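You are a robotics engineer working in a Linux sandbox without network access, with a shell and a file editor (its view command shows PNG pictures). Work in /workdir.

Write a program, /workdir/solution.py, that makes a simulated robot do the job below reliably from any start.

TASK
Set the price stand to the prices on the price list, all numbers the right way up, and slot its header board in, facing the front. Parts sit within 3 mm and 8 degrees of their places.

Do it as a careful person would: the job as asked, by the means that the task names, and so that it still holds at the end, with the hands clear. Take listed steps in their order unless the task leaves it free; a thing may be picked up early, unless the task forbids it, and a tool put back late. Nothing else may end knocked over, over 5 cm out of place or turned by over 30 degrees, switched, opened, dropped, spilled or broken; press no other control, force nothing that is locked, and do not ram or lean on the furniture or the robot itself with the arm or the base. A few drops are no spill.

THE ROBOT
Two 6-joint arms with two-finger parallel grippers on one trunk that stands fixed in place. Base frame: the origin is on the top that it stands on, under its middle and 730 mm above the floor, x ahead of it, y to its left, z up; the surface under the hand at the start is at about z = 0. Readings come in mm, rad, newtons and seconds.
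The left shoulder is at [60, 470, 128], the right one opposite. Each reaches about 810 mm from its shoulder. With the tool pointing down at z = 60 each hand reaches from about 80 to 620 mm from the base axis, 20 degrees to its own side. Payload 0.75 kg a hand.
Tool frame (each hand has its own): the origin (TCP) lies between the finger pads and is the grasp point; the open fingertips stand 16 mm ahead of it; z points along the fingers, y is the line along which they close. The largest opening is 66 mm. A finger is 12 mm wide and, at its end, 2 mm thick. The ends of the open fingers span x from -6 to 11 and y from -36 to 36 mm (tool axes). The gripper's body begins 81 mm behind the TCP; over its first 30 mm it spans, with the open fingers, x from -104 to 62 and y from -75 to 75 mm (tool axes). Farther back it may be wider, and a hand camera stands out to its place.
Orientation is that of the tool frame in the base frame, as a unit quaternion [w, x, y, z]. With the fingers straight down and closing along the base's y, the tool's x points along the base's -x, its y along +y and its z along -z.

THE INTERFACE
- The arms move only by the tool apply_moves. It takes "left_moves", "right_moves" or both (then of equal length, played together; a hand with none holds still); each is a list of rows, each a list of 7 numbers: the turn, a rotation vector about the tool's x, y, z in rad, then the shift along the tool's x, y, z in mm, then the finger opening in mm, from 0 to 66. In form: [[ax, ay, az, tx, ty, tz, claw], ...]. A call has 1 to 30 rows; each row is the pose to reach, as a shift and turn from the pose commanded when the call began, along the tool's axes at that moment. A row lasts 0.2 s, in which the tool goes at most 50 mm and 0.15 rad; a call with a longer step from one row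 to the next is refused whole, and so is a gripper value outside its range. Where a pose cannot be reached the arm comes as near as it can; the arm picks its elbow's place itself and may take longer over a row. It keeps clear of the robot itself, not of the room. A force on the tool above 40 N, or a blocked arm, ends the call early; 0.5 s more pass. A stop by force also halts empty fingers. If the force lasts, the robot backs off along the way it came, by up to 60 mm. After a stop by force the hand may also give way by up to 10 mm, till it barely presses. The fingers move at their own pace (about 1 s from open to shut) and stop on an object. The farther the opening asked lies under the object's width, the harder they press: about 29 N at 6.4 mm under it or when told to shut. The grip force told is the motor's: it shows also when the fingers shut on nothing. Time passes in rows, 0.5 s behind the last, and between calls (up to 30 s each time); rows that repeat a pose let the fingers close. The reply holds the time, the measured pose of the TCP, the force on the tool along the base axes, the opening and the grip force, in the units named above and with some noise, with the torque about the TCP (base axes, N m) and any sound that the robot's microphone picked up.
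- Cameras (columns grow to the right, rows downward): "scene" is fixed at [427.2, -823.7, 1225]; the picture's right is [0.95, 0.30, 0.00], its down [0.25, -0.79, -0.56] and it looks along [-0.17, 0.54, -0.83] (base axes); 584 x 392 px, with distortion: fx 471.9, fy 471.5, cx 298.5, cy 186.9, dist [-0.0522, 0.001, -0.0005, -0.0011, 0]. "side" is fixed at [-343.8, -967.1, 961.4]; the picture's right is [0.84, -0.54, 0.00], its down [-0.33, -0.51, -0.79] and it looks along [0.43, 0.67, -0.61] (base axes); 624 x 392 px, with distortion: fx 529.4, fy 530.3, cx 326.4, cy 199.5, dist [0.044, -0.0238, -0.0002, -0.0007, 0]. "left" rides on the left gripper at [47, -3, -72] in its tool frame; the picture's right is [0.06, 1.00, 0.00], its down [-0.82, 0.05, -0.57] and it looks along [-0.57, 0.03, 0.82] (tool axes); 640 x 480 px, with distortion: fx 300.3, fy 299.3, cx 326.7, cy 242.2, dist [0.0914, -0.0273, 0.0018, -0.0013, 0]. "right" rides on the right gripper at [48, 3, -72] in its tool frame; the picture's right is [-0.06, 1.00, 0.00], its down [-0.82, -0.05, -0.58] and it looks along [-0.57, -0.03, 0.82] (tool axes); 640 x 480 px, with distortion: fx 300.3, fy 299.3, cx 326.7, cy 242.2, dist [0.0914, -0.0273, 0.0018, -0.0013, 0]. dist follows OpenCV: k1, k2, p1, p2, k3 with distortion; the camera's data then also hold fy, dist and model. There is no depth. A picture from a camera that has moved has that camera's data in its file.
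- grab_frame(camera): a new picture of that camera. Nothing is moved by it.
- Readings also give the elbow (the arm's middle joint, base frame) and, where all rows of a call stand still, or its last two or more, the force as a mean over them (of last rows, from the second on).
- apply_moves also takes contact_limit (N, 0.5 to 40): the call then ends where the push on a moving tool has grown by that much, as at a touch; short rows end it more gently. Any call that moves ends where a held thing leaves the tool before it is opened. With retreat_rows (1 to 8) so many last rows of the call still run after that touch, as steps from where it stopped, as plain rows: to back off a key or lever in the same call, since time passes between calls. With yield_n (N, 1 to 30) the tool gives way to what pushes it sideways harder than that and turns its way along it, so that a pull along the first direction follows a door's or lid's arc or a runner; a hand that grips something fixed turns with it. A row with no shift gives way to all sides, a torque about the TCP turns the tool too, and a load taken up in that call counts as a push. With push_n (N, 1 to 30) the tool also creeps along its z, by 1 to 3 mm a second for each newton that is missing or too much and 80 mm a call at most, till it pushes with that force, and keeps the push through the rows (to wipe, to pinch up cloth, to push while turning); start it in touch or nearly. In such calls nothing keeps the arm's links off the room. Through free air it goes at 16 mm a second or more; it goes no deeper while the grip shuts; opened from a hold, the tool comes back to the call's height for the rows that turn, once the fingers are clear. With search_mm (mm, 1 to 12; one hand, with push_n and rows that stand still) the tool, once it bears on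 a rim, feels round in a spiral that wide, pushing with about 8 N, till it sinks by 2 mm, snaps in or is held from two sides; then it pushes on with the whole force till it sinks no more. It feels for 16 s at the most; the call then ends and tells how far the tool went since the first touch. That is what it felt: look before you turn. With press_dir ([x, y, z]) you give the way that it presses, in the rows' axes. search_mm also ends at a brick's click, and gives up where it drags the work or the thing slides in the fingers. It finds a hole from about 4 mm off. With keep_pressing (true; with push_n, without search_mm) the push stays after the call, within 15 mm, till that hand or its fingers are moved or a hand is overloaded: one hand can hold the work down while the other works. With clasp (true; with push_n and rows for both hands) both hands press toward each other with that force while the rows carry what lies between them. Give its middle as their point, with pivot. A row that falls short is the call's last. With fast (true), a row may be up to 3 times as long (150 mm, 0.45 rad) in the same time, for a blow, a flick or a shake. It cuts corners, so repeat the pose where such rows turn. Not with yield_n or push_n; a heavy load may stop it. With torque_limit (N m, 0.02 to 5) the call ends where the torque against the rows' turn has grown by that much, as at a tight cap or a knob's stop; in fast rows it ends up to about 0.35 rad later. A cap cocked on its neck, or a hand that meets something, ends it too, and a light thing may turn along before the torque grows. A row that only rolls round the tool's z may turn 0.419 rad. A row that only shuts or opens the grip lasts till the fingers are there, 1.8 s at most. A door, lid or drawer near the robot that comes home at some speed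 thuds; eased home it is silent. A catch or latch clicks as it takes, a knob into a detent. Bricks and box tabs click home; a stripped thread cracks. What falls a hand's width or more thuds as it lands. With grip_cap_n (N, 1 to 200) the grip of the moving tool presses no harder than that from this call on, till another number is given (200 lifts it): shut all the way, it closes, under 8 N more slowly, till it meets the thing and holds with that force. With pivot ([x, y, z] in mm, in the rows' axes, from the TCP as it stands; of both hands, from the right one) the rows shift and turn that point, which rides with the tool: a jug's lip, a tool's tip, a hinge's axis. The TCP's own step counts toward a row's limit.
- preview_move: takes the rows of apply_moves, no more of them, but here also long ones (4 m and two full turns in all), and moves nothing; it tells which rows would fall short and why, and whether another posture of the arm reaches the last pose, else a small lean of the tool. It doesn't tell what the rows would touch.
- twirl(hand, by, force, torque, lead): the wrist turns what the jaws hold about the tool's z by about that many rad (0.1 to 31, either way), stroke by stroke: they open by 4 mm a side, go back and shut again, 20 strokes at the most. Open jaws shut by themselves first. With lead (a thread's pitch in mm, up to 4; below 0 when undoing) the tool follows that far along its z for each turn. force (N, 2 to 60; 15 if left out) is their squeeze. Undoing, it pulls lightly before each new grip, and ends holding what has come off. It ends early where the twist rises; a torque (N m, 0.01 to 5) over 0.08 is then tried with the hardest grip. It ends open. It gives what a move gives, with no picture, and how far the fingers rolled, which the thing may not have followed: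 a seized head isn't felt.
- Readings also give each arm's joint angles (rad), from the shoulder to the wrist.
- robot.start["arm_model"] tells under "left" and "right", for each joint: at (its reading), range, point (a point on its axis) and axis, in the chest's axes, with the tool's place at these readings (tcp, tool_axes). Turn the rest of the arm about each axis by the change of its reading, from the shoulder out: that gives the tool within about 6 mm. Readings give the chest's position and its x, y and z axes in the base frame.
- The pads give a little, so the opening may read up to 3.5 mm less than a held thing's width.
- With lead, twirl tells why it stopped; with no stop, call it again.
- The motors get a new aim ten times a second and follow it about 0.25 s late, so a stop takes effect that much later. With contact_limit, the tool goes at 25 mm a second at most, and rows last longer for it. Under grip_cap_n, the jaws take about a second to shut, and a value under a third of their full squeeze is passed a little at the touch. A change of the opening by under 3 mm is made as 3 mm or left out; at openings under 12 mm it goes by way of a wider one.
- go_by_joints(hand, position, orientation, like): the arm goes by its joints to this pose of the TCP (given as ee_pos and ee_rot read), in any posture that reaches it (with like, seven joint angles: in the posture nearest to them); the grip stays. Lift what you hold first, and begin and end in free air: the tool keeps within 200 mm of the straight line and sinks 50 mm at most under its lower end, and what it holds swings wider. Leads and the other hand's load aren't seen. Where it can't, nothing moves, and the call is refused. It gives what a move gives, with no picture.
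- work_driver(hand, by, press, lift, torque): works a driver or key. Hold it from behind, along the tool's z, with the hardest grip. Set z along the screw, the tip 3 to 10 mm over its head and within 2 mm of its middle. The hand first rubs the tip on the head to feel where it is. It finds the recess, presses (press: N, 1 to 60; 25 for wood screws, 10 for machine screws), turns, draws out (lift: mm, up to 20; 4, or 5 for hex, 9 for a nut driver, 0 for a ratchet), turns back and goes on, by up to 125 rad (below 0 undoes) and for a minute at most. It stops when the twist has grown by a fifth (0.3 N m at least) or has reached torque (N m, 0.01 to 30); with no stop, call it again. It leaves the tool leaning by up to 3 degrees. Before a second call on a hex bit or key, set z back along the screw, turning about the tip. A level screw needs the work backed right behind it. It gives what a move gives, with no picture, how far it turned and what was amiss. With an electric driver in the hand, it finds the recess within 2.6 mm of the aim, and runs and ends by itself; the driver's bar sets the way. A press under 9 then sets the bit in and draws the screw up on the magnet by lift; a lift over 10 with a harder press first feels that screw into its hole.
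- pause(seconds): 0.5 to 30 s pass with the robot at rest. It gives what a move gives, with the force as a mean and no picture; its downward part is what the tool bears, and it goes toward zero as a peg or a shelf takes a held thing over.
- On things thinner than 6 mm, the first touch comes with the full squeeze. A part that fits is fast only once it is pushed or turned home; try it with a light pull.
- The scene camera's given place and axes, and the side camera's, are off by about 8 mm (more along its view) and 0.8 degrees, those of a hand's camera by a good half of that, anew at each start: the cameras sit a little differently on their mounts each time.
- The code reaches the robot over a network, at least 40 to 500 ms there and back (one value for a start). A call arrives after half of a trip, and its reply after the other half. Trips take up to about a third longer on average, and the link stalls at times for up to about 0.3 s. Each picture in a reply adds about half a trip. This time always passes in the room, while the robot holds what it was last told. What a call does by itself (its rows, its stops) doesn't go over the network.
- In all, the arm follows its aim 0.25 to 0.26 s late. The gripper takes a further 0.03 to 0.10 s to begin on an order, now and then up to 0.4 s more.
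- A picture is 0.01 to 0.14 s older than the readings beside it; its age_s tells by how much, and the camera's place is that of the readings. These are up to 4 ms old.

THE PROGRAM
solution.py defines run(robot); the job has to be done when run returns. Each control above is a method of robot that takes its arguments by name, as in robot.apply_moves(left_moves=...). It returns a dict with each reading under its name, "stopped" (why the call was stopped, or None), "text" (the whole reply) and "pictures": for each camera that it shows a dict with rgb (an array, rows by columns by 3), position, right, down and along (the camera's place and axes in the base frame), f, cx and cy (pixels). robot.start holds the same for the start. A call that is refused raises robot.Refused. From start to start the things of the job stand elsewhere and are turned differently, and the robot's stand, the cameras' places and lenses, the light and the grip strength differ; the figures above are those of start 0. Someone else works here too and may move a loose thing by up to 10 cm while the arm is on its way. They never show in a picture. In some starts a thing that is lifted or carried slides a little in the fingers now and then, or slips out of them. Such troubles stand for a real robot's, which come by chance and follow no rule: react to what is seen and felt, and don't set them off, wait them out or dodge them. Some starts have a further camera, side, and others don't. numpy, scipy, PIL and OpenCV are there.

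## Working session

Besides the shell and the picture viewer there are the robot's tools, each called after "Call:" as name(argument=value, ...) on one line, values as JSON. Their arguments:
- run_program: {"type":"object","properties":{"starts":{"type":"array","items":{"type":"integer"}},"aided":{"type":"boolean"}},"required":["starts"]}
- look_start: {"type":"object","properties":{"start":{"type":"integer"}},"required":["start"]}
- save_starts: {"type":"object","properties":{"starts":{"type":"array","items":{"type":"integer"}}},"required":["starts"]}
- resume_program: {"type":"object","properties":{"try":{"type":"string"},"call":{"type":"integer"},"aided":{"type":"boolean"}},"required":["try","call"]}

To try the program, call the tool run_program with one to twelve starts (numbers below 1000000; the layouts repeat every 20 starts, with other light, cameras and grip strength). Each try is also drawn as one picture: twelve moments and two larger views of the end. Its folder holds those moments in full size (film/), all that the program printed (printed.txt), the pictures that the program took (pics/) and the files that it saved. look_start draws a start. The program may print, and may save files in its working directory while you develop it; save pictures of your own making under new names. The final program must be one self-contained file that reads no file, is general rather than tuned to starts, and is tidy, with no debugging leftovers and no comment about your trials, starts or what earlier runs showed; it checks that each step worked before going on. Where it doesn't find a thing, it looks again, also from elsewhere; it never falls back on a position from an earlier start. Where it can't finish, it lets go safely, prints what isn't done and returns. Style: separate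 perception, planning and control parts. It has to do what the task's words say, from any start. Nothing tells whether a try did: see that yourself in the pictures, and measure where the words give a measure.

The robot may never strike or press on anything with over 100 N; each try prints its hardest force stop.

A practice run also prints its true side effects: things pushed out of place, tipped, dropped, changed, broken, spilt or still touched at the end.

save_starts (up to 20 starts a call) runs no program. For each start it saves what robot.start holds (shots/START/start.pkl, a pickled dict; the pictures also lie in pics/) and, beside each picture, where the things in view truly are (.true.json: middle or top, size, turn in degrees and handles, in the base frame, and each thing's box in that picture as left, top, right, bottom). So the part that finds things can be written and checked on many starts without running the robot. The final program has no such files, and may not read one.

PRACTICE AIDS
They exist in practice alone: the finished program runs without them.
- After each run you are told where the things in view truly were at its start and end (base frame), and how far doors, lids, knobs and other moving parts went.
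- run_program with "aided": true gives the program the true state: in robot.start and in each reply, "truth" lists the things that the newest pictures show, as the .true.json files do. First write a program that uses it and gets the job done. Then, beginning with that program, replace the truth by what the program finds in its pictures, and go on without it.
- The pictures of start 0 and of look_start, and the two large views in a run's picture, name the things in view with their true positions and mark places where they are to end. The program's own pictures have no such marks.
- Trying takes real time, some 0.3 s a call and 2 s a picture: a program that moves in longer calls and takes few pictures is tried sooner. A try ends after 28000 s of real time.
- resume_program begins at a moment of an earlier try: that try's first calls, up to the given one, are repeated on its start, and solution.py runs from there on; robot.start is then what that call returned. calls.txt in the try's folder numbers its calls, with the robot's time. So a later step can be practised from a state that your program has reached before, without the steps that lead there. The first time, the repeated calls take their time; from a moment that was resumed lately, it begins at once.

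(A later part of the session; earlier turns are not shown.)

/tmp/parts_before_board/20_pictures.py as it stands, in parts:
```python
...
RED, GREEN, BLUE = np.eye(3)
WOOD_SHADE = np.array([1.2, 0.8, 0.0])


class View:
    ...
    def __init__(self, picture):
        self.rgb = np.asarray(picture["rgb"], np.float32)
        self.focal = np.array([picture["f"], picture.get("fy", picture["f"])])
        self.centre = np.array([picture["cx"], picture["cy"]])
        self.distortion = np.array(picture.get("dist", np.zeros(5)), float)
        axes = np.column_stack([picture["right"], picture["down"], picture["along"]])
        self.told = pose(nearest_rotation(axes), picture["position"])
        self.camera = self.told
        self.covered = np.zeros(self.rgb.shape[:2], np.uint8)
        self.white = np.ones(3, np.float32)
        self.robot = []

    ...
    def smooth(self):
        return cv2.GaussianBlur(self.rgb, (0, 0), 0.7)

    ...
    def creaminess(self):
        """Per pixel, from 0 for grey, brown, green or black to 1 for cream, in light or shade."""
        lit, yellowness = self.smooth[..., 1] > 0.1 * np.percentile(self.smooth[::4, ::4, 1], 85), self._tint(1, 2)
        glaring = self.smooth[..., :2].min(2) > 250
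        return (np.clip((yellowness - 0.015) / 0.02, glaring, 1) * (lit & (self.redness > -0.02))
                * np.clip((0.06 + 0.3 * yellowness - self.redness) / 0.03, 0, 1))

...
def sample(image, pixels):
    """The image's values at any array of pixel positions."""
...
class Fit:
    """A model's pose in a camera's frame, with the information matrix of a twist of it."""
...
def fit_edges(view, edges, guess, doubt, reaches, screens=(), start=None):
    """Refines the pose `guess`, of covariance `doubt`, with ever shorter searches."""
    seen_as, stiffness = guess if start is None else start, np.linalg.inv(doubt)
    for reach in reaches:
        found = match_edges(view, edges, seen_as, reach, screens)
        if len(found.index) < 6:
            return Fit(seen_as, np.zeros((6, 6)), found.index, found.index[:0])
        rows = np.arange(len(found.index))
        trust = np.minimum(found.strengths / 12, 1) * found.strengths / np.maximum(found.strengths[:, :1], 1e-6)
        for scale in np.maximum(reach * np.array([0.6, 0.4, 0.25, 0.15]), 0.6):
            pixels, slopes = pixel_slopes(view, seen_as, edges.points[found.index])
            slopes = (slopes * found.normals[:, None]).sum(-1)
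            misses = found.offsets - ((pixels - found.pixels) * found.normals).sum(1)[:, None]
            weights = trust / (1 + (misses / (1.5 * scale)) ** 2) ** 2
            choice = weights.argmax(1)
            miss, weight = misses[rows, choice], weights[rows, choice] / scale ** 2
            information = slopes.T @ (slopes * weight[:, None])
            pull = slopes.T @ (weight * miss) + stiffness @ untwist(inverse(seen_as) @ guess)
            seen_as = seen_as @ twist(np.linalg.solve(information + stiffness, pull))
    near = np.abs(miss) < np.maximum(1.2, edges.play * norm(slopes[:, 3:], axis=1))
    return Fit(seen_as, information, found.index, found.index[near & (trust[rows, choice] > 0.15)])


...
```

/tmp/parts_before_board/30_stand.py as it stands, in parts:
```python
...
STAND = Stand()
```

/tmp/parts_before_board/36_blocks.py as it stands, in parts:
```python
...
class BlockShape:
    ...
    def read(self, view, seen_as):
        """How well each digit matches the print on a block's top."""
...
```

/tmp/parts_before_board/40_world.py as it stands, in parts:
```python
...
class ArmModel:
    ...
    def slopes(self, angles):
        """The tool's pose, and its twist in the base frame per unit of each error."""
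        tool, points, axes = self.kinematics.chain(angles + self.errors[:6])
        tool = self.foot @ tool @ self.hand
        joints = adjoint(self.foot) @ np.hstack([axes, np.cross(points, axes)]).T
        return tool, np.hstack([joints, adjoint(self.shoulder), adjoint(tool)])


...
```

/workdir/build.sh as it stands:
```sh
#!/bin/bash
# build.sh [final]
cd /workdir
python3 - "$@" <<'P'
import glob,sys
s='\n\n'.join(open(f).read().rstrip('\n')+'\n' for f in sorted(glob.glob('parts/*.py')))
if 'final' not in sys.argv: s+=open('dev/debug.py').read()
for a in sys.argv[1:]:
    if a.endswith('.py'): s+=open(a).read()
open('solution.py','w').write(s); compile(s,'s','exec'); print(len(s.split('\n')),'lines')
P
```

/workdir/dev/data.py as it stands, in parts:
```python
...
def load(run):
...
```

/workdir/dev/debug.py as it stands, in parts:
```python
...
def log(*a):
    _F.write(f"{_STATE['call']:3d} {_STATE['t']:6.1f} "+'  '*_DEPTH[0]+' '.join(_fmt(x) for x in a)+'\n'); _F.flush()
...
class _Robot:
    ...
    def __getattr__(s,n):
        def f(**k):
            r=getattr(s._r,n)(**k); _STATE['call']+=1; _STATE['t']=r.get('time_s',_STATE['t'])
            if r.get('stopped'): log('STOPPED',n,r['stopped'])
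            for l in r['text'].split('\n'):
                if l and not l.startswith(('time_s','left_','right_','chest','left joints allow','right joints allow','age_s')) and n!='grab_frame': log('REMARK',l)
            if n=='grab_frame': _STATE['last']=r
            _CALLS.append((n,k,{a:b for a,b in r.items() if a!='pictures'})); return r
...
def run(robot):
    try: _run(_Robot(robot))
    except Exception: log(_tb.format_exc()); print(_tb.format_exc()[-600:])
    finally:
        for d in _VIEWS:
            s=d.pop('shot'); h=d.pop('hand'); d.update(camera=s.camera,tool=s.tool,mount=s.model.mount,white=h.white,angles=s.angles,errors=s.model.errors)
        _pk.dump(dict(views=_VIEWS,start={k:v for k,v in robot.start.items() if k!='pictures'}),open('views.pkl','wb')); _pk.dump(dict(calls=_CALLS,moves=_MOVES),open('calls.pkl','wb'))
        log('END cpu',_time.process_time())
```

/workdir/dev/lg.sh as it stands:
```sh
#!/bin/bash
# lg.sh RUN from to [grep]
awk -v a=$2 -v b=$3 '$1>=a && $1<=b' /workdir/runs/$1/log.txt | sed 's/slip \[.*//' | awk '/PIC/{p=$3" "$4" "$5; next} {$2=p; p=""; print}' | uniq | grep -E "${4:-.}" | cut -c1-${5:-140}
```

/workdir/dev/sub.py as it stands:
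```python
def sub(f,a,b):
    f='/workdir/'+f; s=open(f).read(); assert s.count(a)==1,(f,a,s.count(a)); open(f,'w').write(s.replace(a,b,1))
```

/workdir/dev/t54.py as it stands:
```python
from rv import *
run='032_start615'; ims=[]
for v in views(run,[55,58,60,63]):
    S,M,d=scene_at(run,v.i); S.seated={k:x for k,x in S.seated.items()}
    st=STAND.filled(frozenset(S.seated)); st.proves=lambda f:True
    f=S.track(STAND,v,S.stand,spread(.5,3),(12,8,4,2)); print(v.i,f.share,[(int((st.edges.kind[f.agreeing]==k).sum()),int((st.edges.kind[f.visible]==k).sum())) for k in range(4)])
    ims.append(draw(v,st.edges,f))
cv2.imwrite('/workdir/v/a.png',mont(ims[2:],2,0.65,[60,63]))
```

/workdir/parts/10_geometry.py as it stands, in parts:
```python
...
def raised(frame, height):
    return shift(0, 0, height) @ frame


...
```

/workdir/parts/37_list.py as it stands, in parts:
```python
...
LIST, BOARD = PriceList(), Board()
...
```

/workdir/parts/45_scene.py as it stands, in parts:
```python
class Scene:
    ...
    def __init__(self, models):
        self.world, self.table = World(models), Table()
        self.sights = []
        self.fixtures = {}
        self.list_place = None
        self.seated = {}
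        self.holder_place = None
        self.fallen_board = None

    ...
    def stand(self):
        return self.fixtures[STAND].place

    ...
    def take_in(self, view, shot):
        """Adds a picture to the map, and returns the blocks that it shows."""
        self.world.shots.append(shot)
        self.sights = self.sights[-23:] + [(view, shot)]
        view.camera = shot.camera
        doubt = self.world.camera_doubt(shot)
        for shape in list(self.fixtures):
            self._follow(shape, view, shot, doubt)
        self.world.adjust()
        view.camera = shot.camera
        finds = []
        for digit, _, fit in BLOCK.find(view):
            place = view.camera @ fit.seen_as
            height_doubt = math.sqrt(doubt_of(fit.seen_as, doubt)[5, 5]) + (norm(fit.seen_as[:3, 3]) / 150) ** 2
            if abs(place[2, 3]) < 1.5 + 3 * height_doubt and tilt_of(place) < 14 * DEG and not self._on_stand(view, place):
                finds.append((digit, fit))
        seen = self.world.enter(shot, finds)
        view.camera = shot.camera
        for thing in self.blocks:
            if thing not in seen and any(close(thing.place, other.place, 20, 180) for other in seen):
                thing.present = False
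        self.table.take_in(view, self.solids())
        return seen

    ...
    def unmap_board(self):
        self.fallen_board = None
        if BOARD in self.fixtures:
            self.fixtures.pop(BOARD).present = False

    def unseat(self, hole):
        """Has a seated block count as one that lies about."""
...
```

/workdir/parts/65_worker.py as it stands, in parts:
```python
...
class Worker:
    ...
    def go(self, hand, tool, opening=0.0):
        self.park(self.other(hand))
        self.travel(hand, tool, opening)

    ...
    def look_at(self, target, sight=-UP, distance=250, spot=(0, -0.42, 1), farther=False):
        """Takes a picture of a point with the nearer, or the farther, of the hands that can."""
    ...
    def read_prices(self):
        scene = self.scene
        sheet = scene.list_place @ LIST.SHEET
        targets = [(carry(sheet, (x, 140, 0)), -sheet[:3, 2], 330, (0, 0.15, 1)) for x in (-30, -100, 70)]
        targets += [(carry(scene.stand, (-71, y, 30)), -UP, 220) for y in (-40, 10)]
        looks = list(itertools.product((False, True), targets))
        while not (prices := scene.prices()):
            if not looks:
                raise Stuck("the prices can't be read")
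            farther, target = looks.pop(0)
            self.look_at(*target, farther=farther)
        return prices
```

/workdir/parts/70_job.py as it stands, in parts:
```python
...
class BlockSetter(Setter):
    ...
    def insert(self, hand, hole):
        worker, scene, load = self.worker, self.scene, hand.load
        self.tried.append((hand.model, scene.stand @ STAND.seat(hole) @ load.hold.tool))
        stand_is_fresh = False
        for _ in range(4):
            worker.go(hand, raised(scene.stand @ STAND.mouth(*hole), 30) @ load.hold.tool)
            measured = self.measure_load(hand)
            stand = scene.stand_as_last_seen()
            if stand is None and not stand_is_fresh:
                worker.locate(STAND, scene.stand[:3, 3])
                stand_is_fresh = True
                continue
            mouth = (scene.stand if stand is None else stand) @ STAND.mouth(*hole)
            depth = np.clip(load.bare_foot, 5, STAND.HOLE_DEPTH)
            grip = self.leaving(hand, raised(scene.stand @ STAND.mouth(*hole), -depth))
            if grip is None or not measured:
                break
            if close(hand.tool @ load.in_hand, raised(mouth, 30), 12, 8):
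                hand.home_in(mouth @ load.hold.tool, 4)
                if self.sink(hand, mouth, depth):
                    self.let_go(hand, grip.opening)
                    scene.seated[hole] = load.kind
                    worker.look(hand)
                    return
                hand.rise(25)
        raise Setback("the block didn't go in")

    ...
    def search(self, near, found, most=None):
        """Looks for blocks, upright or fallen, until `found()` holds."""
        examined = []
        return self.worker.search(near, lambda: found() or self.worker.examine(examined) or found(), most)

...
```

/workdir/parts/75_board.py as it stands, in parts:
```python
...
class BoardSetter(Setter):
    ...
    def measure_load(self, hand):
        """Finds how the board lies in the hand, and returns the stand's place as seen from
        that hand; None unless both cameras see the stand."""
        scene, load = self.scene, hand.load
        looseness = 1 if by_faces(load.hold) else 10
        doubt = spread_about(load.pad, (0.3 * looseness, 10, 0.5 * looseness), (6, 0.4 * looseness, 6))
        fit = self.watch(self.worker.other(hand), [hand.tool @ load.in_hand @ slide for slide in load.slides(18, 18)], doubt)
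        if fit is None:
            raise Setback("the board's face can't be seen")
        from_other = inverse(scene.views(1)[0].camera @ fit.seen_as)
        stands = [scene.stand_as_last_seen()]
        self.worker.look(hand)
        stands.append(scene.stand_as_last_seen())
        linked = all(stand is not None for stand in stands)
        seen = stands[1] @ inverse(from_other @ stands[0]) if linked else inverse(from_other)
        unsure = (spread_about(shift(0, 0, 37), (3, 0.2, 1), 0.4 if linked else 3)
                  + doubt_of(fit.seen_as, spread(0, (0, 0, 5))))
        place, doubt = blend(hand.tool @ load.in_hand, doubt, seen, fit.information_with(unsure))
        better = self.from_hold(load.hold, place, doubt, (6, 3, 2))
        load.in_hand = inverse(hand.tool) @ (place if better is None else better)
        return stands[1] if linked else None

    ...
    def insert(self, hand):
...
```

View /workdir/v/a.png

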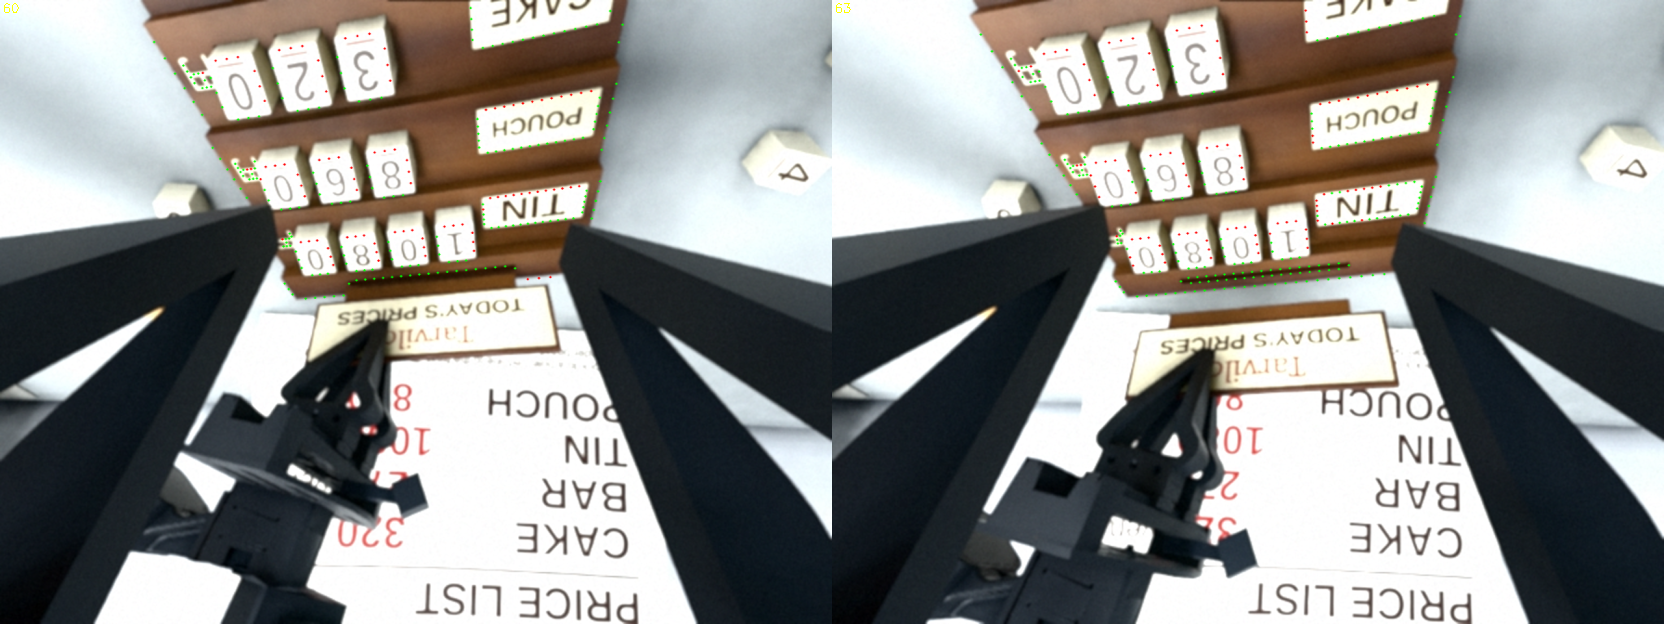

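```bash
cd /workdir && grep -n "\.rgb" parts/*.py; python3 - <<'E'
import sys; sys.path.insert(0,'dev')
from sub import sub
f='parts/20_pictures.py'
sub(f,'''    near = np.abs(miss) < np.maximum(1.2, edges.play * norm(slopes[:, 3:], axis=1))
    return Fit(seen_as, information, found.index, found.index[near & (trust[rows, choice] > 0.15)])''','''    agrees = (np.abs(miss) < np.maximum(1.2, edges.play * norm(slopes[:, 3:], axis=1))) & (trust[rows, choice] > 0.15)
    dazzled = sample(view.smooth, pixels)[:, 1] > GLARE - 10
    return Fit(seen_as, information, found.index[agrees | ~dazzled], found.index[agrees])''')
sub(f,'''WOOD_SHADE = np.array([1.2, 0.8, 0.0])
''','''WOOD_SHADE = np.array([1.2, 0.8, 0.0])
GLARE = 250
''')
sub(f,'.min(2) > 250','.min(2) > GLARE')
sub(f,'np.asarray(picture["rgb"], np.float32)','np.asarray(picture["rgb"], np.uint8)')
sub(f,'cv2.GaussianBlur(self.rgb, (0, 0), 0.7)','cv2.GaussianBlur(self.rgb.astype(np.float32), (0, 0), 0.7)')
f='parts/75_board.py'
sub(f,'''        that hand; None unless both cameras see the stand."""''','''        that hand, or None."""''')
sub(f,'return stands[1] if linked else None','return stands[1]')
sub('parts/45_scene.py','''        if BOARD in self.fixtures:
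            self.fixtures.pop(BOARD).present = False
''','''        if BOARD in self.fixtures:
            self.holder_place = self.board
            self.fixtures.pop(BOARD).present = False
''')
E
cat parts/25_hand.py parts/39_table.py parts/40_world.py
```

```text
parts/20_pictures.py:13:        self.rgb = np.asarray(picture["rgb"], np.float32)
parts/20_pictures.py:20:        self.covered = np.zeros(self.rgb.shape[:2], np.uint8)
parts/20_pictures.py:26:        return cv2.GaussianBlur(self.rgb, (0, 0), 0.7)
parts/20_pictures.py:29:        balanced = cv2.GaussianBlur(self.rgb / self.white, (0, 0), 1.2)
# ======================================================================
# Perception: the fingers in their own camera
# ======================================================================

TIP_REACH = 16.0
PAD_MIDDLE = 2.4
PAD_GIVE = 1.2


def finger_outline(side, opening):
    """A finger as its camera sees it, in the tool frame: up its inner edge, across its tip,
    down its outer edge and out along its root."""
    return np.array([(-24.2, 6.1, -44), (-2.55, 0, TIP_REACH), (7.3, 0, TIP_REACH), (7.3, 2.15, TIP_REACH),
                     (16.5, 21.4, -29), (17.5, 90, -31)]) * (1, side, 1) + (0, side * opening / 2, 0)


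def cover_fingers(view, mount, opening, margin):
    """Marks the pixels that the fingers hide; `mount` is the camera's pose in the tool frame."""
    mask = np.zeros_like(view.covered)
    for side in (-1, 1):
        pixels = view.project(carry(inverse(mount), finger_outline(side, opening)))
        ends = [(pixels[-1, 0], 2000), pixels[0] + 8 * (pixels[0] - pixels[1])]
        cv2.fillPoly(mask, [np.vstack([pixels, ends]).round().astype(np.int32)], 1)
    view.covered = cv2.dilate(mask, disc(2 * margin + 1))


def locate_fingers(views, told_mount, opening):
    """The camera's true pose in the tool frame, from what stays dark in all its pictures."""
    brightest = np.max([np.minimum(view.smooth.max(2), 110) for view in views], 0)
    still = copy.copy(views[0])
    still.smooth, still.covered = np.dstack([brightest] * 3), np.zeros_like(still.covered)
    lines = []
    for side in (-1, 1):
        root, heel, toe, rim, knee, _ = finger_outline(side, opening)
        lines += [(heel, toe, 8, PRINTED, (0, -side, 0), GREEN, [-UP]),
                  (rim, (rim + 2 * knee) / 3, 14, PRINTED, (1, 0, 0), GREEN, [-UP]),
                  (heel, (heel + 2 * root) / 3, 14, PRINTED, (0, -side, 0), GREEN, [-UP])]
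    edges, guess = Edges(lines), inverse(told_mount)
    fit = max((fit_edges(still, edges, guess, spread(0.5, 6), (20, 12, 6, 3, 2), start=guess @ shift(*offset))
               for offset in grid((-6, 0, 6), (-6, 0, 6), (-4, 4))), key=lambda fit: len(fit.agreeing))
    return fit if fit.share > 0.75 else None
# ======================================================================
# Perception: where the table is bare
# ======================================================================

class Table:
    """A grid of spots. Each counts as cluttered with low things until it has been seen bare
    or is next to something known."""

    XS, YS = np.arange(88, 540, 32), np.arange(-512, 513, 32)
    SPOTS = grid(XS, YS, [0])
    CLUTTER = Solid.box((-12, -12, 0), (12, 12, 28))
    SURROUNDINGS = grid(np.arange(-20, 21, 2), np.arange(-20, 21, 2), [0])

    def __init__(self):
        self.bare, self.cluttered = np.zeros(len(self.SPOTS), bool), np.ones(len(self.SPOTS), bool)

    def take_in(self, view, solids):
        shade = cv2.GaussianBlur(view.smooth[..., 1], (0, 0), 1.0)
        contrast = cv2.morphologyEx(shade, cv2.MORPH_GRADIENT, disc(5)) / (shade + 1)
        plain = (contrast < 0.12) & (shade > 45) & (np.abs(view.redness) < 0.04) & (view.creaminess < 0.5)
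        points = carry(inverse(view.camera), self.SPOTS[:, None] + self.SURROUNDINGS)
        pixels = view.project(points)
        shown = view.shows(pixels) & (points[..., 2] > 50) & (norm(points, axis=-1) < 500)
        self.bare |= (shown & (sample(plain.astype(np.float32), pixels) > 0.5)).all(1)
        self.cluttered &= ~self.bare
        for solid, place in solids:
            self.cluttered &= solid.distance(carry(inverse(place), self.SPOTS)) > 36

    def bare_spots(self):
        return self.SPOTS[self.bare, :2]

    def clutter(self):
        patches = binary_opening(self.cluttered.reshape(len(self.XS), -1), np.ones((2, 2)))
        return [(self.CLUTTER, shift(*spot)) for spot in self.SPOTS[patches.ravel()]]

    def is_clear_at(self, point):
        distances = norm((self.SPOTS - point)[:, :2], axis=1)
        return distances.min() < 70 and not self.cluttered[distances.argmin()]
# ======================================================================
# Perception: a map of the table, estimated together with the arms' errors
# ======================================================================

class ArmModel:
    """Where an arm's tool and camera truly are at given joint readings. The errors are
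    six joint offsets, a twist of the arm's foot and a twist of its hand."""

    SIZE = 18

    def __init__(self, kinematics, mount):
        self.kinematics, self.mount = kinematics, mount
        self.shoulder = pose(None, kinematics.shoulder)
        self.set_errors(np.zeros(self.SIZE))
        self.stiffness = np.diag(1 / np.repeat([0.06, 0.06, 0.015, 5, 0.02, 3], 3) ** 2)
        for waist, lift, bend, roll in grid((-0.8, 0.8), (0.0, 0.6), (1.0, 1.7), (-1.5, 1.5)):
            tool, slopes = self.slopes(np.array([waist, lift - 0.9, bend, 0, 2.47 - lift - bend, roll]))
            fingertip = (adjoint(inverse(tool)) @ slopes)[3:] / 25
            self.stiffness += fingertip.T @ fingertip

    def set_errors(self, errors):
        self.errors = errors
        self.foot = self.shoulder @ twist(errors[6:12]) @ inverse(self.shoulder)
        self.hand = twist(errors[12:])
        self.from_foot, self.from_hand = inverse(self.foot), inverse(self.hand)

    def tool(self, angles):
        return self.foot @ self.kinematics.tool(angles + self.errors[:6]) @ self.hand

    def angles(self, tool):
        return self.kinematics.solve(self.from_foot @ tool @ self.from_hand) - self.errors[:6]

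    def slopes(self, angles):
        """The tool's pose, and its twist in the base frame per unit of each error."""
        tool, points, axes = self.kinematics.chain(angles + self.errors[:6])
        tool = self.foot @ tool @ self.hand
        joints = adjoint(self.foot) @ np.hstack([axes, np.cross(points, axes)]).T
        return tool, np.hstack([joints, adjoint(self.shoulder), adjoint(tool)])


ON_TABLE = spread((0.05, 0.05, 60), (500, 500, 0.1))
VIEW_DOUBT = spread(0.2, 0.8)
FIT_DOUBT = spread(0.1, 0.2)


@dataclass(eq=False)
class Thing:
    """A thing on the table. Its kind is a block's digit or a name; `leeway` is the
    covariance with which it may lie off the pose `rest`."""
    kind: object
    rest: np.ndarray
    leeway: np.ndarray

    def __post_init__(self):
        self.place, self.present = self.rest, True


@dataclass(eq=False)
class Shot:
    """What one picture showed, as (thing, pose in the camera's frame, information)."""
    model: ArmModel
    angles: np.ndarray
    sightings: list = field(default_factory=list)
    slip: np.ndarray = field(default_factory=lambda: np.zeros(6))

    @property
    def tool(self):
        return self.model.tool(self.angles) @ twist(self.slip)

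    @property
    def camera(self):
        return self.tool @ self.model.mount

    def add(self, thing, fit):
        self.sightings.append((thing, fit.seen_as, fit.information_with(FIT_DOUBT)))


def levelled(frame, height=0.0):
    return flat_pose(frame[0, 3], frame[1, 3], yaw_of(frame), height)


class World:
    """A least-squares estimate of all things' places and both arms' errors."""

    GATE = 30.0

    def __init__(self, models):
        self.models, self.things, self.shots = models, [], []
        self.adjust()

    def _columns(self):
        columns, start = {}, 0
        for item, size in [(model, model.SIZE) for model in self.models] + [(thing, 6) for thing in self.things]:
            columns[item], start = np.arange(start, start + size), start + size
        return columns, start

    def _equations(self, shot):
        """A shot's normal equations, with the slip of its own camera solved out."""
        tool, slopes = shot.model.slopes(shot.angles)
        to_camera = inverse(tool @ twist(shot.slip) @ shot.model.mount)
        moves = np.hstack([adjoint(tool), slopes])
        count = len(shot.sightings)
        jacobian = np.hstack([np.vstack([-adjoint(inverse(thing.place)) @ moves for thing, _, _ in shot.sightings]),
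                              np.eye(6 * count)]).reshape(count, 6, -1)
        misses = np.array([untwist(inverse(seen_as) @ to_camera @ thing.place) for thing, seen_as, _ in shot.sightings])
        information = np.array([sighting[2] for sighting in shot.sightings])
        stiffness, weights, own = np.linalg.inv(VIEW_DOUBT), np.ones(count), jacobian[..., :6]
        for _ in range(3):
            weighted = (information * weights[:, None, None] @ own).reshape(-1, 6).T
            loose = np.linalg.solve(weighted @ own.reshape(-1, 6) + 1e-3 * stiffness, -weighted @ misses.ravel())
            left = misses + own @ loose
            weights = 1 / (1 + np.einsum("ki,kij,kj->k", left, information, left) / 25)
        weighted = (information * weights[:, None, None] @ jacobian).reshape(6 * count, -1).T
        matrix, pull = weighted @ jacobian.reshape(6 * count, -1), -weighted @ misses.ravel()
        pull[:6] -= stiffness @ shot.slip
        slip = np.linalg.solve(matrix[:6, :6] + stiffness, np.column_stack([pull[:6], matrix[:6, 6:]]))
        return matrix[6:, 6:] - matrix[6:, :6] @ slip[:, 1:], pull[6:] - matrix[6:, :6] @ slip[:, 0], slip

    def adjust(self, rounds=1):
        self.columns, size = self._columns()
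        for _ in range(rounds):
            matrix, pull, slips = np.zeros((size, size)), np.zeros(size), []
            parts = [(self.columns[model], model.stiffness, -model.stiffness @ model.errors) for model in self.models]
            for thing in self.things:
                stiffness = np.linalg.inv(thing.leeway)
                parts.append((self.columns[thing], stiffness, stiffness @ untwist(inverse(thing.place) @ thing.rest)))
            for shot in self.shots:
                if shot.sightings:
                    columns = np.concatenate([self.columns[shot.model]] + [self.columns[s[0]] for s in shot.sightings])
                    *part, slip = self._equations(shot)
                    parts.append((columns, *part))
                    slips.append((shot, columns, slip))
            for columns, part_matrix, part_pull in parts:
                matrix[np.ix_(columns, columns)] += part_matrix
                pull[columns] += part_pull
            self.covariance = np.linalg.inv(matrix)
            step = self.covariance @ pull
            for model in self.models:
                model.set_errors(model.errors + step[self.columns[model]])
            for thing in self.things:
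                thing.place = thing.place @ twist(step[self.columns[thing]])
            for shot, columns, slip in slips:
                shot.slip = shot.slip + slip[:, 0] - slip[:, 1:] @ step[columns]

    def camera_doubt(self, shot):
        """The covariance of a shot's camera, before what it shows is taken into account."""
        tool, slopes = shot.model.slopes(shot.angles)
        slopes, columns = adjoint(inverse(tool @ shot.model.mount)) @ slopes, self.columns[shot.model]
        return slopes @ self.covariance[np.ix_(columns, columns)] @ slopes.T + 4 * VIEW_DOUBT

    def enter(self, shot, finds):
        """Maps finds (kind, Fit); each joins a known thing that it can well be."""
        known = [thing for thing in self.things if thing.present]
        new = [Thing(kind, levelled(shot.camera @ fit.seen_as), ON_TABLE) for kind, fit in finds]
        for thing, (_, fit) in zip(new, finds):
            shot.add(thing, fit)
        self.things += new
        self.adjust(2)
        pairs = [(one, other) for one in new for other in known
                 if one.kind == other.kind and close(one.place, other.place, 50, 20)]
        same = max((self._pairing(pairs, first) for first in pairs), key=lambda result: result[0], default=(0, {}))[1]
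        shot.sightings = [(same.get(thing, thing), *rest) for thing, *rest in shot.sightings]
        self.things = [thing for thing in self.things if thing not in same]
        self.adjust()
        return [same.get(thing, thing) for thing in new]

    def _pairing(self, pairs, first):
        """Takes the `first` pair to be one thing, then ever the pair that fits best."""
        difference = np.zeros((len(pairs), 3, len(self.covariance)))
        for rows, (one, other) in zip(difference, pairs):
            rows[:, self.columns[one][2:5]], rows[:, self.columns[other][2:5]] = np.eye(3), -np.eye(3)
        difference = difference.reshape(3 * len(pairs), -1)
        doubt = difference @ self.covariance @ difference.T + np.diag(np.tile([1.5 * DEG, 1, 1], len(pairs)) ** 2)
        gaps = np.concatenate([untwist(inverse(other.place) @ one.place)[2:5] for one, other in pairs])
        rows = {pair: slice(3 * k, 3 * k + 3) for k, pair in enumerate(pairs)}
        merit, same, choices = 0.0, {}, [first]
        while choices:
            misfits = [gaps[rows[pair]] @ np.linalg.solve(doubt[rows[pair], rows[pair]], gaps[rows[pair]])
                       for pair in choices]
            if min(misfits) > self.GATE:
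                break
            one, other = choices[np.argmin(misfits)]
            merit, same[one], taken = merit + self.GATE - min(misfits), other, rows[one, other]
            gain = doubt[:, taken] @ np.linalg.inv(doubt[taken, taken])
            gaps, doubt = gaps - gain @ gaps[taken], doubt - gain @ doubt[taken]
            choices = [(one, other) for one, other in pairs if one not in same and other not in same.values()]
        return merit, same
```

```bash
cd /workdir && python3 - <<'E'
import sys; sys.path.insert(0,'dev')
from sub import sub
f='parts/75_board.py'
sub(f,'''        """Finds how the board lies in the hand, and returns the stand's place as seen from
        that hand, or None."""''','''        """Finds how the board lies in the hand, and returns the stand's place as seen from
        that hand, or else from the other; None if neither sees it."""''')
sub(f,'return stands[1]\n','return stands[0] if stands[1] is None else stands[1]\n')
f='parts/45_scene.py'
sub(f,'''        self.sights = []
''','''        self.sights, self.sights_kept = [], 24
''')
sub(f,'self.sights = self.sights[-23:] + [(view, shot)]','self.sights = [*self.sights, (view, shot)][-self.sights_kept:]')
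sub('parts/65_worker.py','''            self.look_at(*target, farther=farther)
        return prices''','''            self.look_at(*target, farther=farther)
        scene.sights_kept = 4
        return prices''')
sub('dev/debug.py',"log('END cpu',_time.process_time())","log('END cpu',_time.process_time(),'rss',__import__('resource').getrusage(0).ru_maxrss//1024)")
sub('dev/debug.py',"'age_s')) and","'age_s','head pan')) and")
E
cd dev; python3 t54.py; cd ..; ./build.sh; dev/lg.sh 032_start770 222 312 "" 150 | grep -v "steer\|follow" | head -60
```

```text
55 0.9399141630901288 [(139, 151), (55, 55), (0, 0), (25, 27)]
58 0.9244604316546763 [(175, 193), (53, 53), (0, 0), (29, 32)]
60 0.9174311926605505 [(138, 150), (33, 36), (0, 0), (29, 32)]
63 0.872093023255814 [(145, 176), (54, 54), (0, 0), (26, 28)]
2897 lines
223 PIC 46 right sees 0
228  < take = None
228  > insert right [0 0]
230 PIC 47 right sees price stand
230  block track 0 Fit(74/74 P(-5.3,-23.1,95.4 yaw-94.0 tilt144.8)) [0.2, -0.6, -0.3, -0.7, 0.1, 0.2] 0.95
230  < measure_load right = True P(0.7,-0.1,25.5 yaw0.2 tilt179.5)
233  < feel_down P(371.0,-103.1,36.8 yaw-7.1 tilt179.3) [2.50 4] = True
234  < feel_down P(371.2,-103.2,33.8 yaw-7.0 tilt179.2) [2.50] = True
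237 PIC 48 right sees price stand
237  < insert = None cpu1.0
237  block track 0 Fit(89/90 P(-4.5,-47.9,130.8 yaw-93.4 tilt144.0)) [-0.0, -0.5, -0.5, 0.4, -0.1, 0.5] 0.98
237  < block_in_hole [0 0] = True
237  < choose = [<2 P(151.3,108.1,-0.0 yaw144.9 tilt0.0)> [1 1] T(G(R P(-5.2,0.0,27.9 yaw-0.0 tilt165.0) o42.0 c0.72) o29.0 c1.29 via None)]
237  > take <2 P(151.3,108.1,-0.0 yaw144.9 tilt0.0)> G(R P(-5.2,0.0,27.9 yaw-0.0 tilt165.0) o42.0 c0.72)
240 PIC 49 right sees price stand 2
245  < take = None
245  > insert right [1 1]
248 PIC 50 right sees price stand
248  block track 2 Fit(41/41 P(-4.9,-20.3,95.9 yaw-93.3 tilt158.2)) [-0.2, -1.6, 0.3, 0.8, -0.2, -0.0] 0.96
248  < measure_load right = True P(-1.8,0.2,24.4 yaw0.3 tilt166.7)
257  < feel_down P(343.1,-51.1,44.6 yaw-7.0 tilt166.8) [2.50 4] = True
264  < feel_down P(343.5,-51.7,41.6 yaw-7.3 tilt166.8) [2.50] = False
267 PIC 51 right sees price stand
267  block track 2 Fit(39/41 P(-4.8,-20.3,95.9 yaw-93.3 tilt158.2)) [-0.2, -0.0, -0.0, -0.0, -0.1, -0.1] 0.96
267  < measure_load right = True P(-1.9,0.3,24.4 yaw0.4 tilt166.8)
270  < feel_down P(343.2,-51.1,44.6 yaw-7.0 tilt166.9) [2.50 4] = True
277  < feel_down P(343.1,-51.8,41.6 yaw-6.9 tilt167.0) [2.50] = False
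280 PIC 52 right sees price stand
280  block track 2 Fit(41/41 P(-4.8,-20.4,95.9 yaw-93.3 tilt158.0)) [-0.2, -0.2, 0.0, 0.1, -0.1, 0.0] 0.96
280  < measure_load right = True P(-1.8,0.4,24.4 yaw0.3 tilt166.9)
283  < feel_down P(343.2,-51.2,44.6 yaw-7.1 tilt167.0) [2.50 4] = True
290  < feel_down P(343.9,-51.8,41.6 yaw-7.2 tilt167.2) [2.50] = False
293 PIC 53 right sees price stand
293  block track 2 Fit(41/41 P(-4.7,-20.4,95.9 yaw-93.3 tilt158.0)) [-0.1, 0.1, -0.0, -0.0, -0.0, -0.1] 0.96
293  < measure_load right = True P(-1.8,0.4,24.5 yaw0.4 tilt166.9)
296  < feel_down P(343.2,-51.1,44.7 yaw-7.1 tilt167.0) [2.50 4] = True
303  < feel_down P(343.3,-51.6,41.7 yaw-7.3 tilt166.7) [2.50] = False
304  !!! Setback the block didn't go in
304  > put_aside right
304  > set_down right P(280.0,-160.0,0.0 yaw-7.7 tilt0.0)
306 PIC 54 right sees
306  block track 2 Fit(40/40 P(-4.6,-20.5,96.0 yaw-93.2 tilt157.8)) [-0.3, -0.2, -0.1, 0.0, -0.1, -0.1] 0.96
306  < measure_load right = True P(-1.8,0.5,24.5 yaw0.5 tilt167.0)
311 PIC 55 right sees 2
311  < set_down = None
311  < put_aside = None
311  < choose = [<2 P(280.2,-159.1,0.0 yaw-6.6 tilt0.0)> [1 1] T(G(R P(-2.4,0.0,29.0 yaw-0.0 tilt180.0) o42.0 c0.04) o29.0 c0.39 via None)]
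311  > take <2 P(280.2,-159.1,0.0 yaw-6.6 tilt0.0)> G(R P(-2.4,0.0,29.0 yaw-0.0 tilt180.0) o42.0 c0.04)
```

View /workdir/runs/026_start603/film.png

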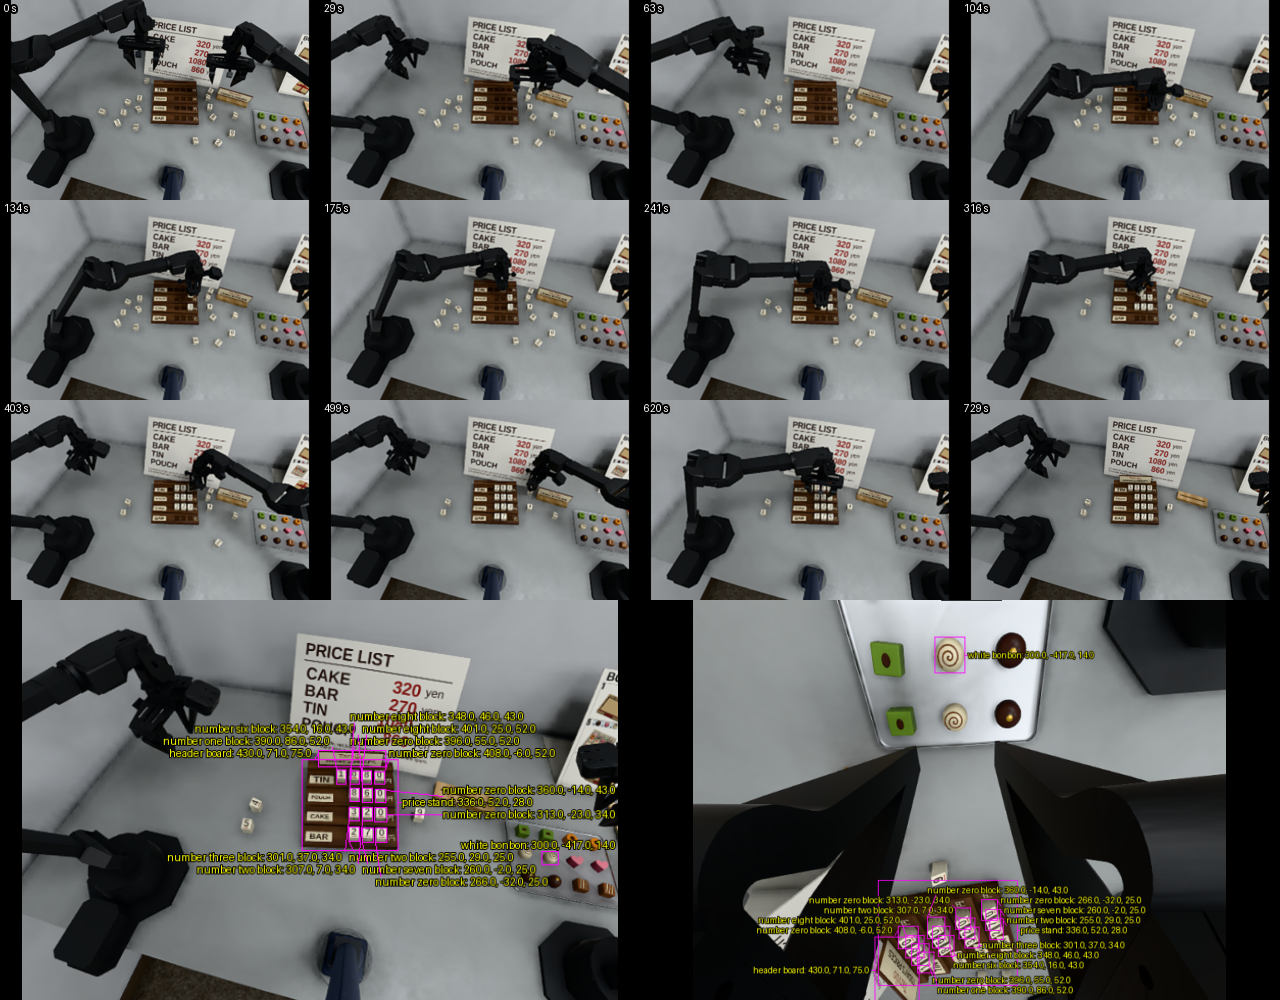

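```bash
cd /workdir; dev/lg.sh 032_start770 238 245 "steer|follow" 150; dev/lg.sh 032_start770 266 278 "steer|follow" 150;  dev/lg.sh 032_start770 311 328 "steer|follow|measure" 150; cd dev; cat > t55.py <<'E'
import glob,re,numpy as np
z=[]
for f in sorted(glob.glob('/workdir/runs/02[56]*/log.txt')+glob.glob('/workdir/runs/03*/log.txt')):
    L=open(f).read().split('\n')
    for i,l in enumerate(L):
        if 'feel_down' in l and '[2.50] =' in l:
            m=re.search(r'err \[(.*?)\]',L[i-1]); z.append((float(m.group(1).split(',')[2]),'True' in l,f.split('/')[-2]))
a=np.array([x[0] for x in z]); print(len(a),np.histogram(a,np.arange(-3,6,.5)))
print([x for x in z if x[0]>2.6])
E
python3 t55.py
```

```text
239  . follow r P(155.6,105.1,71.9 yaw144.9 tilt165.0) err [0.3, 0.3, -1.8] 0.17 F [0.0, 2.0, 3.0] w 41.70
241  . follow r P(155.0,105.0,58.1 yaw144.5 tilt165.0) err [1.3, -0.3, -2.2] 0.31 F [2.0, 1.0, 4.0] w 41.70
242  . steer r P(155.0,105.1,48.1 yaw144.5 tilt165.0) err [-0.2, 0.4, -1.8] 0.25 F [1.0, 2.0, 3.0] w 41.70
243  . steer r P(155.0,105.1,28.1 yaw144.5 tilt165.0) err [-0.6, -0.4, -2.7] 0.47 F [2.0, 1.0, 4.0] w 41.70
245  . follow r P(153.3,105.1,49.2 yaw145.1 tilt165.1) err [0.1, -0.9, -3.6] 0.45 F [0.0, 1.0, -6.0] w 20.70
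266  . follow r P(343.1,-51.1,80.6 yaw-7.0 tilt166.8) err [-1.1, -1.5, -1.8] 0.29 F [-1.0, 0.0, -5.0] w 20.70
268  . follow r P(343.2,-51.2,64.6 yaw-7.0 tilt166.9) err [-0.5, 0.0, -0.8] 0.24 F [-0.0, 1.0, 4.0] w 20.70
269  . steer r P(343.2,-51.2,54.6 yaw-7.0 tilt166.9) err [-0.5, -0.2, -0.9] 0.28 F [1.0, 2.0, 4.0] w 20.70
270  . steer r P(343.2,-51.1,44.6 yaw-7.0 tilt166.9) err [-0.1, -0.7, 0.3] 0.20 F [0.0, 1.0, 6.0] w 20.70
271  . steer r P(343.1,-51.8,41.6 yaw-6.9 tilt167.0) err [0.1, -0.0, 3.2] 0.16 F [0.0, 3.0, 11.0] w 21.10
272  . steer r P(345.6,-51.8,41.6 yaw-6.9 tilt167.0) err [-2.0, 0.3, 3.3] 0.64 F [-11.0, -15.0, 7.0] w 20.70
273  . steer r P(344.4,-49.6,41.6 yaw-6.9 tilt167.0) err [-0.7, -1.7, 3.2] 1.04 F [-8.0, -14.0, 8.0] w 20.70
274  . steer r P(341.9,-49.6,41.6 yaw-6.9 tilt167.0) err [1.7, -1.7, 3.2] 1.03 F [-6.0, -11.0, 7.0] w 20.70
275  . steer r P(340.6,-51.8,41.6 yaw-6.9 tilt167.0) err [2.9, 0.5, 3.2] 0.76 F [4.0, 6.0, 4.0] w 20.70
276  . steer r P(341.9,-54.0,41.6 yaw-6.9 tilt167.0) err [1.7, 2.6, 3.1] 0.59 F [5.0, 8.0, 5.0] w 20.70
277  . steer r P(344.4,-54.0,41.6 yaw-6.9 tilt167.0) err [-0.9, 2.4, 3.2] 0.38 F [1.0, 6.0, 9.0] w 20.70
278  . follow r P(343.5,-51.7,69.8 yaw-7.2 tilt166.8) err [-0.7, -0.7, -2.5] 0.55 F [-2.0, 1.0, -6.0] w 20.70
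312  . follow r P(277.8,-158.9,73.0 yaw-6.6 tilt180.0) err [-1.1, 0.0, -0.5] 0.26 F [-6.0, -6.0, -0.0] w 41.70
314  . follow r P(277.9,-158.9,59.1 yaw-6.6 tilt179.7) err [0.2, -0.2, -0.3] 0.13 F [1.0, 1.0, 4.0] w 41.70
315  . steer r P(277.9,-159.0,49.1 yaw-6.6 tilt179.7) err [0.6, 0.5, -0.8] 0.27 F [1.0, -0.0, 4.0] w 41.70
316  . steer r P(277.9,-159.0,29.1 yaw-6.6 tilt179.7) err [0.0, -0.4, 1.0] 0.41 F [2.0, 0.0, 4.0] w 41.70
318  . follow r P(277.7,-159.3,54.9 yaw-7.2 tilt179.5) err [0.2, -0.5, -0.7] 0.36 F [1.0, -0.0, -6.0] w 21.10
319  . follow r P(344.3,-51.2,86.2 yaw-7.9 tilt179.6) err [-0.4, -0.9, -3.0] 0.28 F [-7.0, -12.0, -1.0] w 21.10
320  < measure_load right = True P(2.3,0.0,29.2 yaw-0.3 tilt179.7)
321  . follow r P(344.8,-51.2,69.6 yaw-7.6 tilt179.5) err [-1.5, 0.4, -2.3] 0.23 F [-0.0, 0.0, 4.0] w 21.10
322  . steer r P(344.8,-51.3,59.6 yaw-7.6 tilt179.5) err [0.0, 0.1, -0.3] 0.25 F [-2.0, -1.0, 3.0] w 21.10
323  . steer r P(344.8,-51.3,49.6 yaw-7.6 tilt179.5) err [0.4, -0.2, 5.2] 0.25 F [1.0, 3.0, 12.0] w 21.10
324  . steer r P(347.3,-51.3,49.6 yaw-7.6 tilt179.5) err [-2.2, -0.0, 0.1] 1.26 F [-10.0, -9.0, 2.0] w 21.10
325  . steer r P(345.1,-51.3,46.6 yaw-7.4 tilt178.3) err [-0.2, 0.2, 1.4] 0.16 F [3.0, 8.0, 6.0] w 21.10
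327  . follow r P(347.2,-50.3,92.8 yaw-7.4 tilt178.7) err [1.0, -1.2, -1.4] 0.35 F [0.0, 1.0, -6.0] w 28.90
341 (array([  0,   0,   0,   0,   0,  17,  88, 115,  79,  19,   8,   7,   4,
         0,   1,   2,   1]), array([-3. , -2.5, -2. , -1.5, -1. , -0.5,  0. ,  0.5,  1. ,  1.5,  2. ,
        2.5,  3. ,  3.5,  4. ,  4.5,  5. ,  5.5]))
[(2.7, True, '025_start609'), (2.8, True, '025_start611'), (2.8, True, '026_start603'), (5.3, False, '026_start612'), (2.8, True, '026_start614'), (2.8, True, '026_start616'), (2.7, True, '026_start618'), (4.6, False, '032_start738'), (4.9, False, '032_start738'), (4.4, False, '032_start758'), (3.3, False, '032_start770'), (3.2, False, '032_start770'), (3.3, False, '032_start770'), (3.1, False, '032_start770')]
```

```bash
cd /workdir && python3 - <<'E'
import sys; sys.path.insert(0,'dev')
from sub import sub
f='parts/70_job.py'
sub(f,'''        for _ in range(4):
            worker.go(hand, raised(scene.stand @ STAND.mouth''','''        for attempt in range(4):
            worker.go(hand, raised(scene.stand @ STAND.mouth''')
sub(f,'np.clip(load.bare_foot, 5, STAND.HOLE_DEPTH)','np.clip(load.bare_foot, 5, STAND.HOLE_DEPTH - attempt)')
E
./build.sh; dev/lg.sh 026_start612 30 400 "look_at \[|block_in_hole.*False|> take|search|suspects" 110 | head -60
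```

```text
2897 lines
30  > look_at [586.5, 83.0, 124.7] [0.9, 0.0, -0.5] 330 [0 0.15 1]
32  > look_at [585.5, 153.0, 124.7] [0.9, 0.0, -0.5] 330 [0 0.15 1]
34  > take <0 P(288.3,234.3,-0.0 yaw-165.5 tilt0.0)> G(L P(-2.4,0.0,29.0 yaw-0.0 tilt180.0) o42.0 c0.15)
50  > take <8 P(346.2,235.3,-0.1 yaw-75.8 tilt0.0)> G(L P(-5.2,0.0,27.9 yaw-0.0 tilt165.0) o42.0 c0.25)
66  > take <0 P(211.4,-43.3,-0.0 yaw16.7 tilt0.0)> G(L P(-2.4,0.0,29.0 yaw-0.0 tilt180.0) o42.0 c0.05)
84  > take <6 P(122.9,125.5,-0.0 yaw46.4 tilt0.0)> G(L P(0.9,0.0,29.2 yaw180.0 tilt172.5) o42.0 c0.09)
101  > take <3 P(276.0,358.7,0.0 yaw-63.3 tilt0.0)> G(L P(-2.4,0.0,29.0 yaw-0.0 tilt180.0) o42.0 c0.04)
118  > take <2 P(397.8,227.6,-0.1 yaw149.8 tilt0.0)> G(L P(-2.4,0.0,29.0 yaw-0.0 tilt180.0) o42.0 c0.04)
134  > take <8 P(289.5,-133.1,-0.0 yaw-126.0 tilt0.0)> G(R P(0.5,-0.0,29.1 yaw-0.0 tilt165.0) o42.0 c0.23)
152  > take <0 P(257.3,-224.9,0.0 yaw-74.9 tilt0.0)> G(R P(5.2,0.0,27.9 yaw180.0 tilt165.0) o42.0 c0.23)
186  > take <2 P(141.8,-179.7,0.0 yaw-64.2 tilt0.0)> G(R P(3.8,0.0,28.6 yaw180.0 tilt172.5) o42.0 c0.09)
202  > take <0 P(300.1,-81.0,-0.0 yaw-89.7 tilt0.0)> G(R P(3.8,0.0,28.6 yaw180.0 tilt172.5) o42.0 c0.10)
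218  > take <7 P(162.0,-89.4,-0.0 yaw36.0 tilt0.0)> G(R P(-0.9,0.0,29.2 yaw-0.0 tilt172.5) o42.0 c0.09)
235  > take <1 P(240.9,-158.1,-0.0 yaw-23.5 tilt0.0)> G(R P(2.4,0.0,29.0 yaw180.0 tilt180.0) o42.0 c0.04)
249  > take <1 P(151.0,-32.1,0.0 yaw-0.4 tilt0.0)> G(L P(2.4,0.0,29.0 yaw180.0 tilt180.0) o42.0 c0.04)
276  > search [361.1, 67.0, 0.3] function None
276  > look_at [361.1, 67.0, 0.3] [-0.0, -0.0, -1.0] 250
278  < suspects = []
278  > look_at [290.0, 0.0, 15.0] [-0.0, -0.0, -1.0] 250
280  < suspects = [[316.5, -22.8, 40.0] [271.0, -18.9, 30.0]]
280  > look_at [316.5, -22.8, 40.0] [0.6, 0.0, -0.8] 170
282  > look_at [316.5, -22.8, 40.0] [-0.3, 0.5, -0.8] 170
284  > look_at [316.5, -22.8, 40.0] [-0.3, -0.5, -0.8] 170
286  > look_at [271.0, -18.9, 30.0] [0.6, 0.0, -0.8] 170
288  > look_at [271.0, -18.9, 30.0] [-0.3, 0.5, -0.8] 170
290  > look_at [271.0, -18.9, 30.0] [-0.3, -0.5, -0.8] 170
292  > look_at [450.0, 0.0, 15.0] [-0.0, -0.0, -1.0] 250
294  < suspects = [[321.2, -21.3, 40.0]]
294  > look_at [290.0, 190.0, 15.0] [-0.0, -0.0, -1.0] 250
296  < search = True cpu15.2
296  > take <0 P(94.0,243.8,0.0 yaw-32.1 tilt0.0)> G(L P(2.4,0.0,29.0 yaw180.0 tilt180.0) o42.0 c0.04)
312  < block_in_hole [0 2] = False
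312  < block_in_hole [1 2] = False
312  < block_in_hole [2 1] = False
312  < block_in_hole [2 2] = False
312  < block_in_hole [3 0] = False
312  < block_in_hole [3 1] = False
312  < block_in_hole [3 2] = False
312  < block_in_hole [3 3] = False
312  < block_in_hole [0 2] = False
312  < block_in_hole [1 2] = False
312  < block_in_hole [2 1] = False
312  < block_in_hole [2 2] = False
312  < block_in_hole [3 0] = False
312  < block_in_hole [3 1] = False
312  < block_in_hole [3 2] = False
312  < block_in_hole [3 3] = False
312  > look_at [275.6, 66.3, 37.5] [0.3, -0.0, -0.9] 180
314  < block_in_hole [1 2] = False
314  < block_in_hole [2 2] = False
314  < block_in_hole [3 2] = False
314  < block_in_hole [1 2] = False
314  < block_in_hole [2 2] = False
314  < block_in_hole [3 2] = False
314  > look_at [323.4, 62.3, 46.5] [0.3, -0.0, -0.9] 180
316  < block_in_hole [2 2] = False
316  < block_in_hole [3 2] = False
316  < block_in_hole [2 2] = False
316  < block_in_hole [3 2] = False
316  > look_at [371.2, 58.3, 55.5] [0.3, -0.0, -0.9] 180
```

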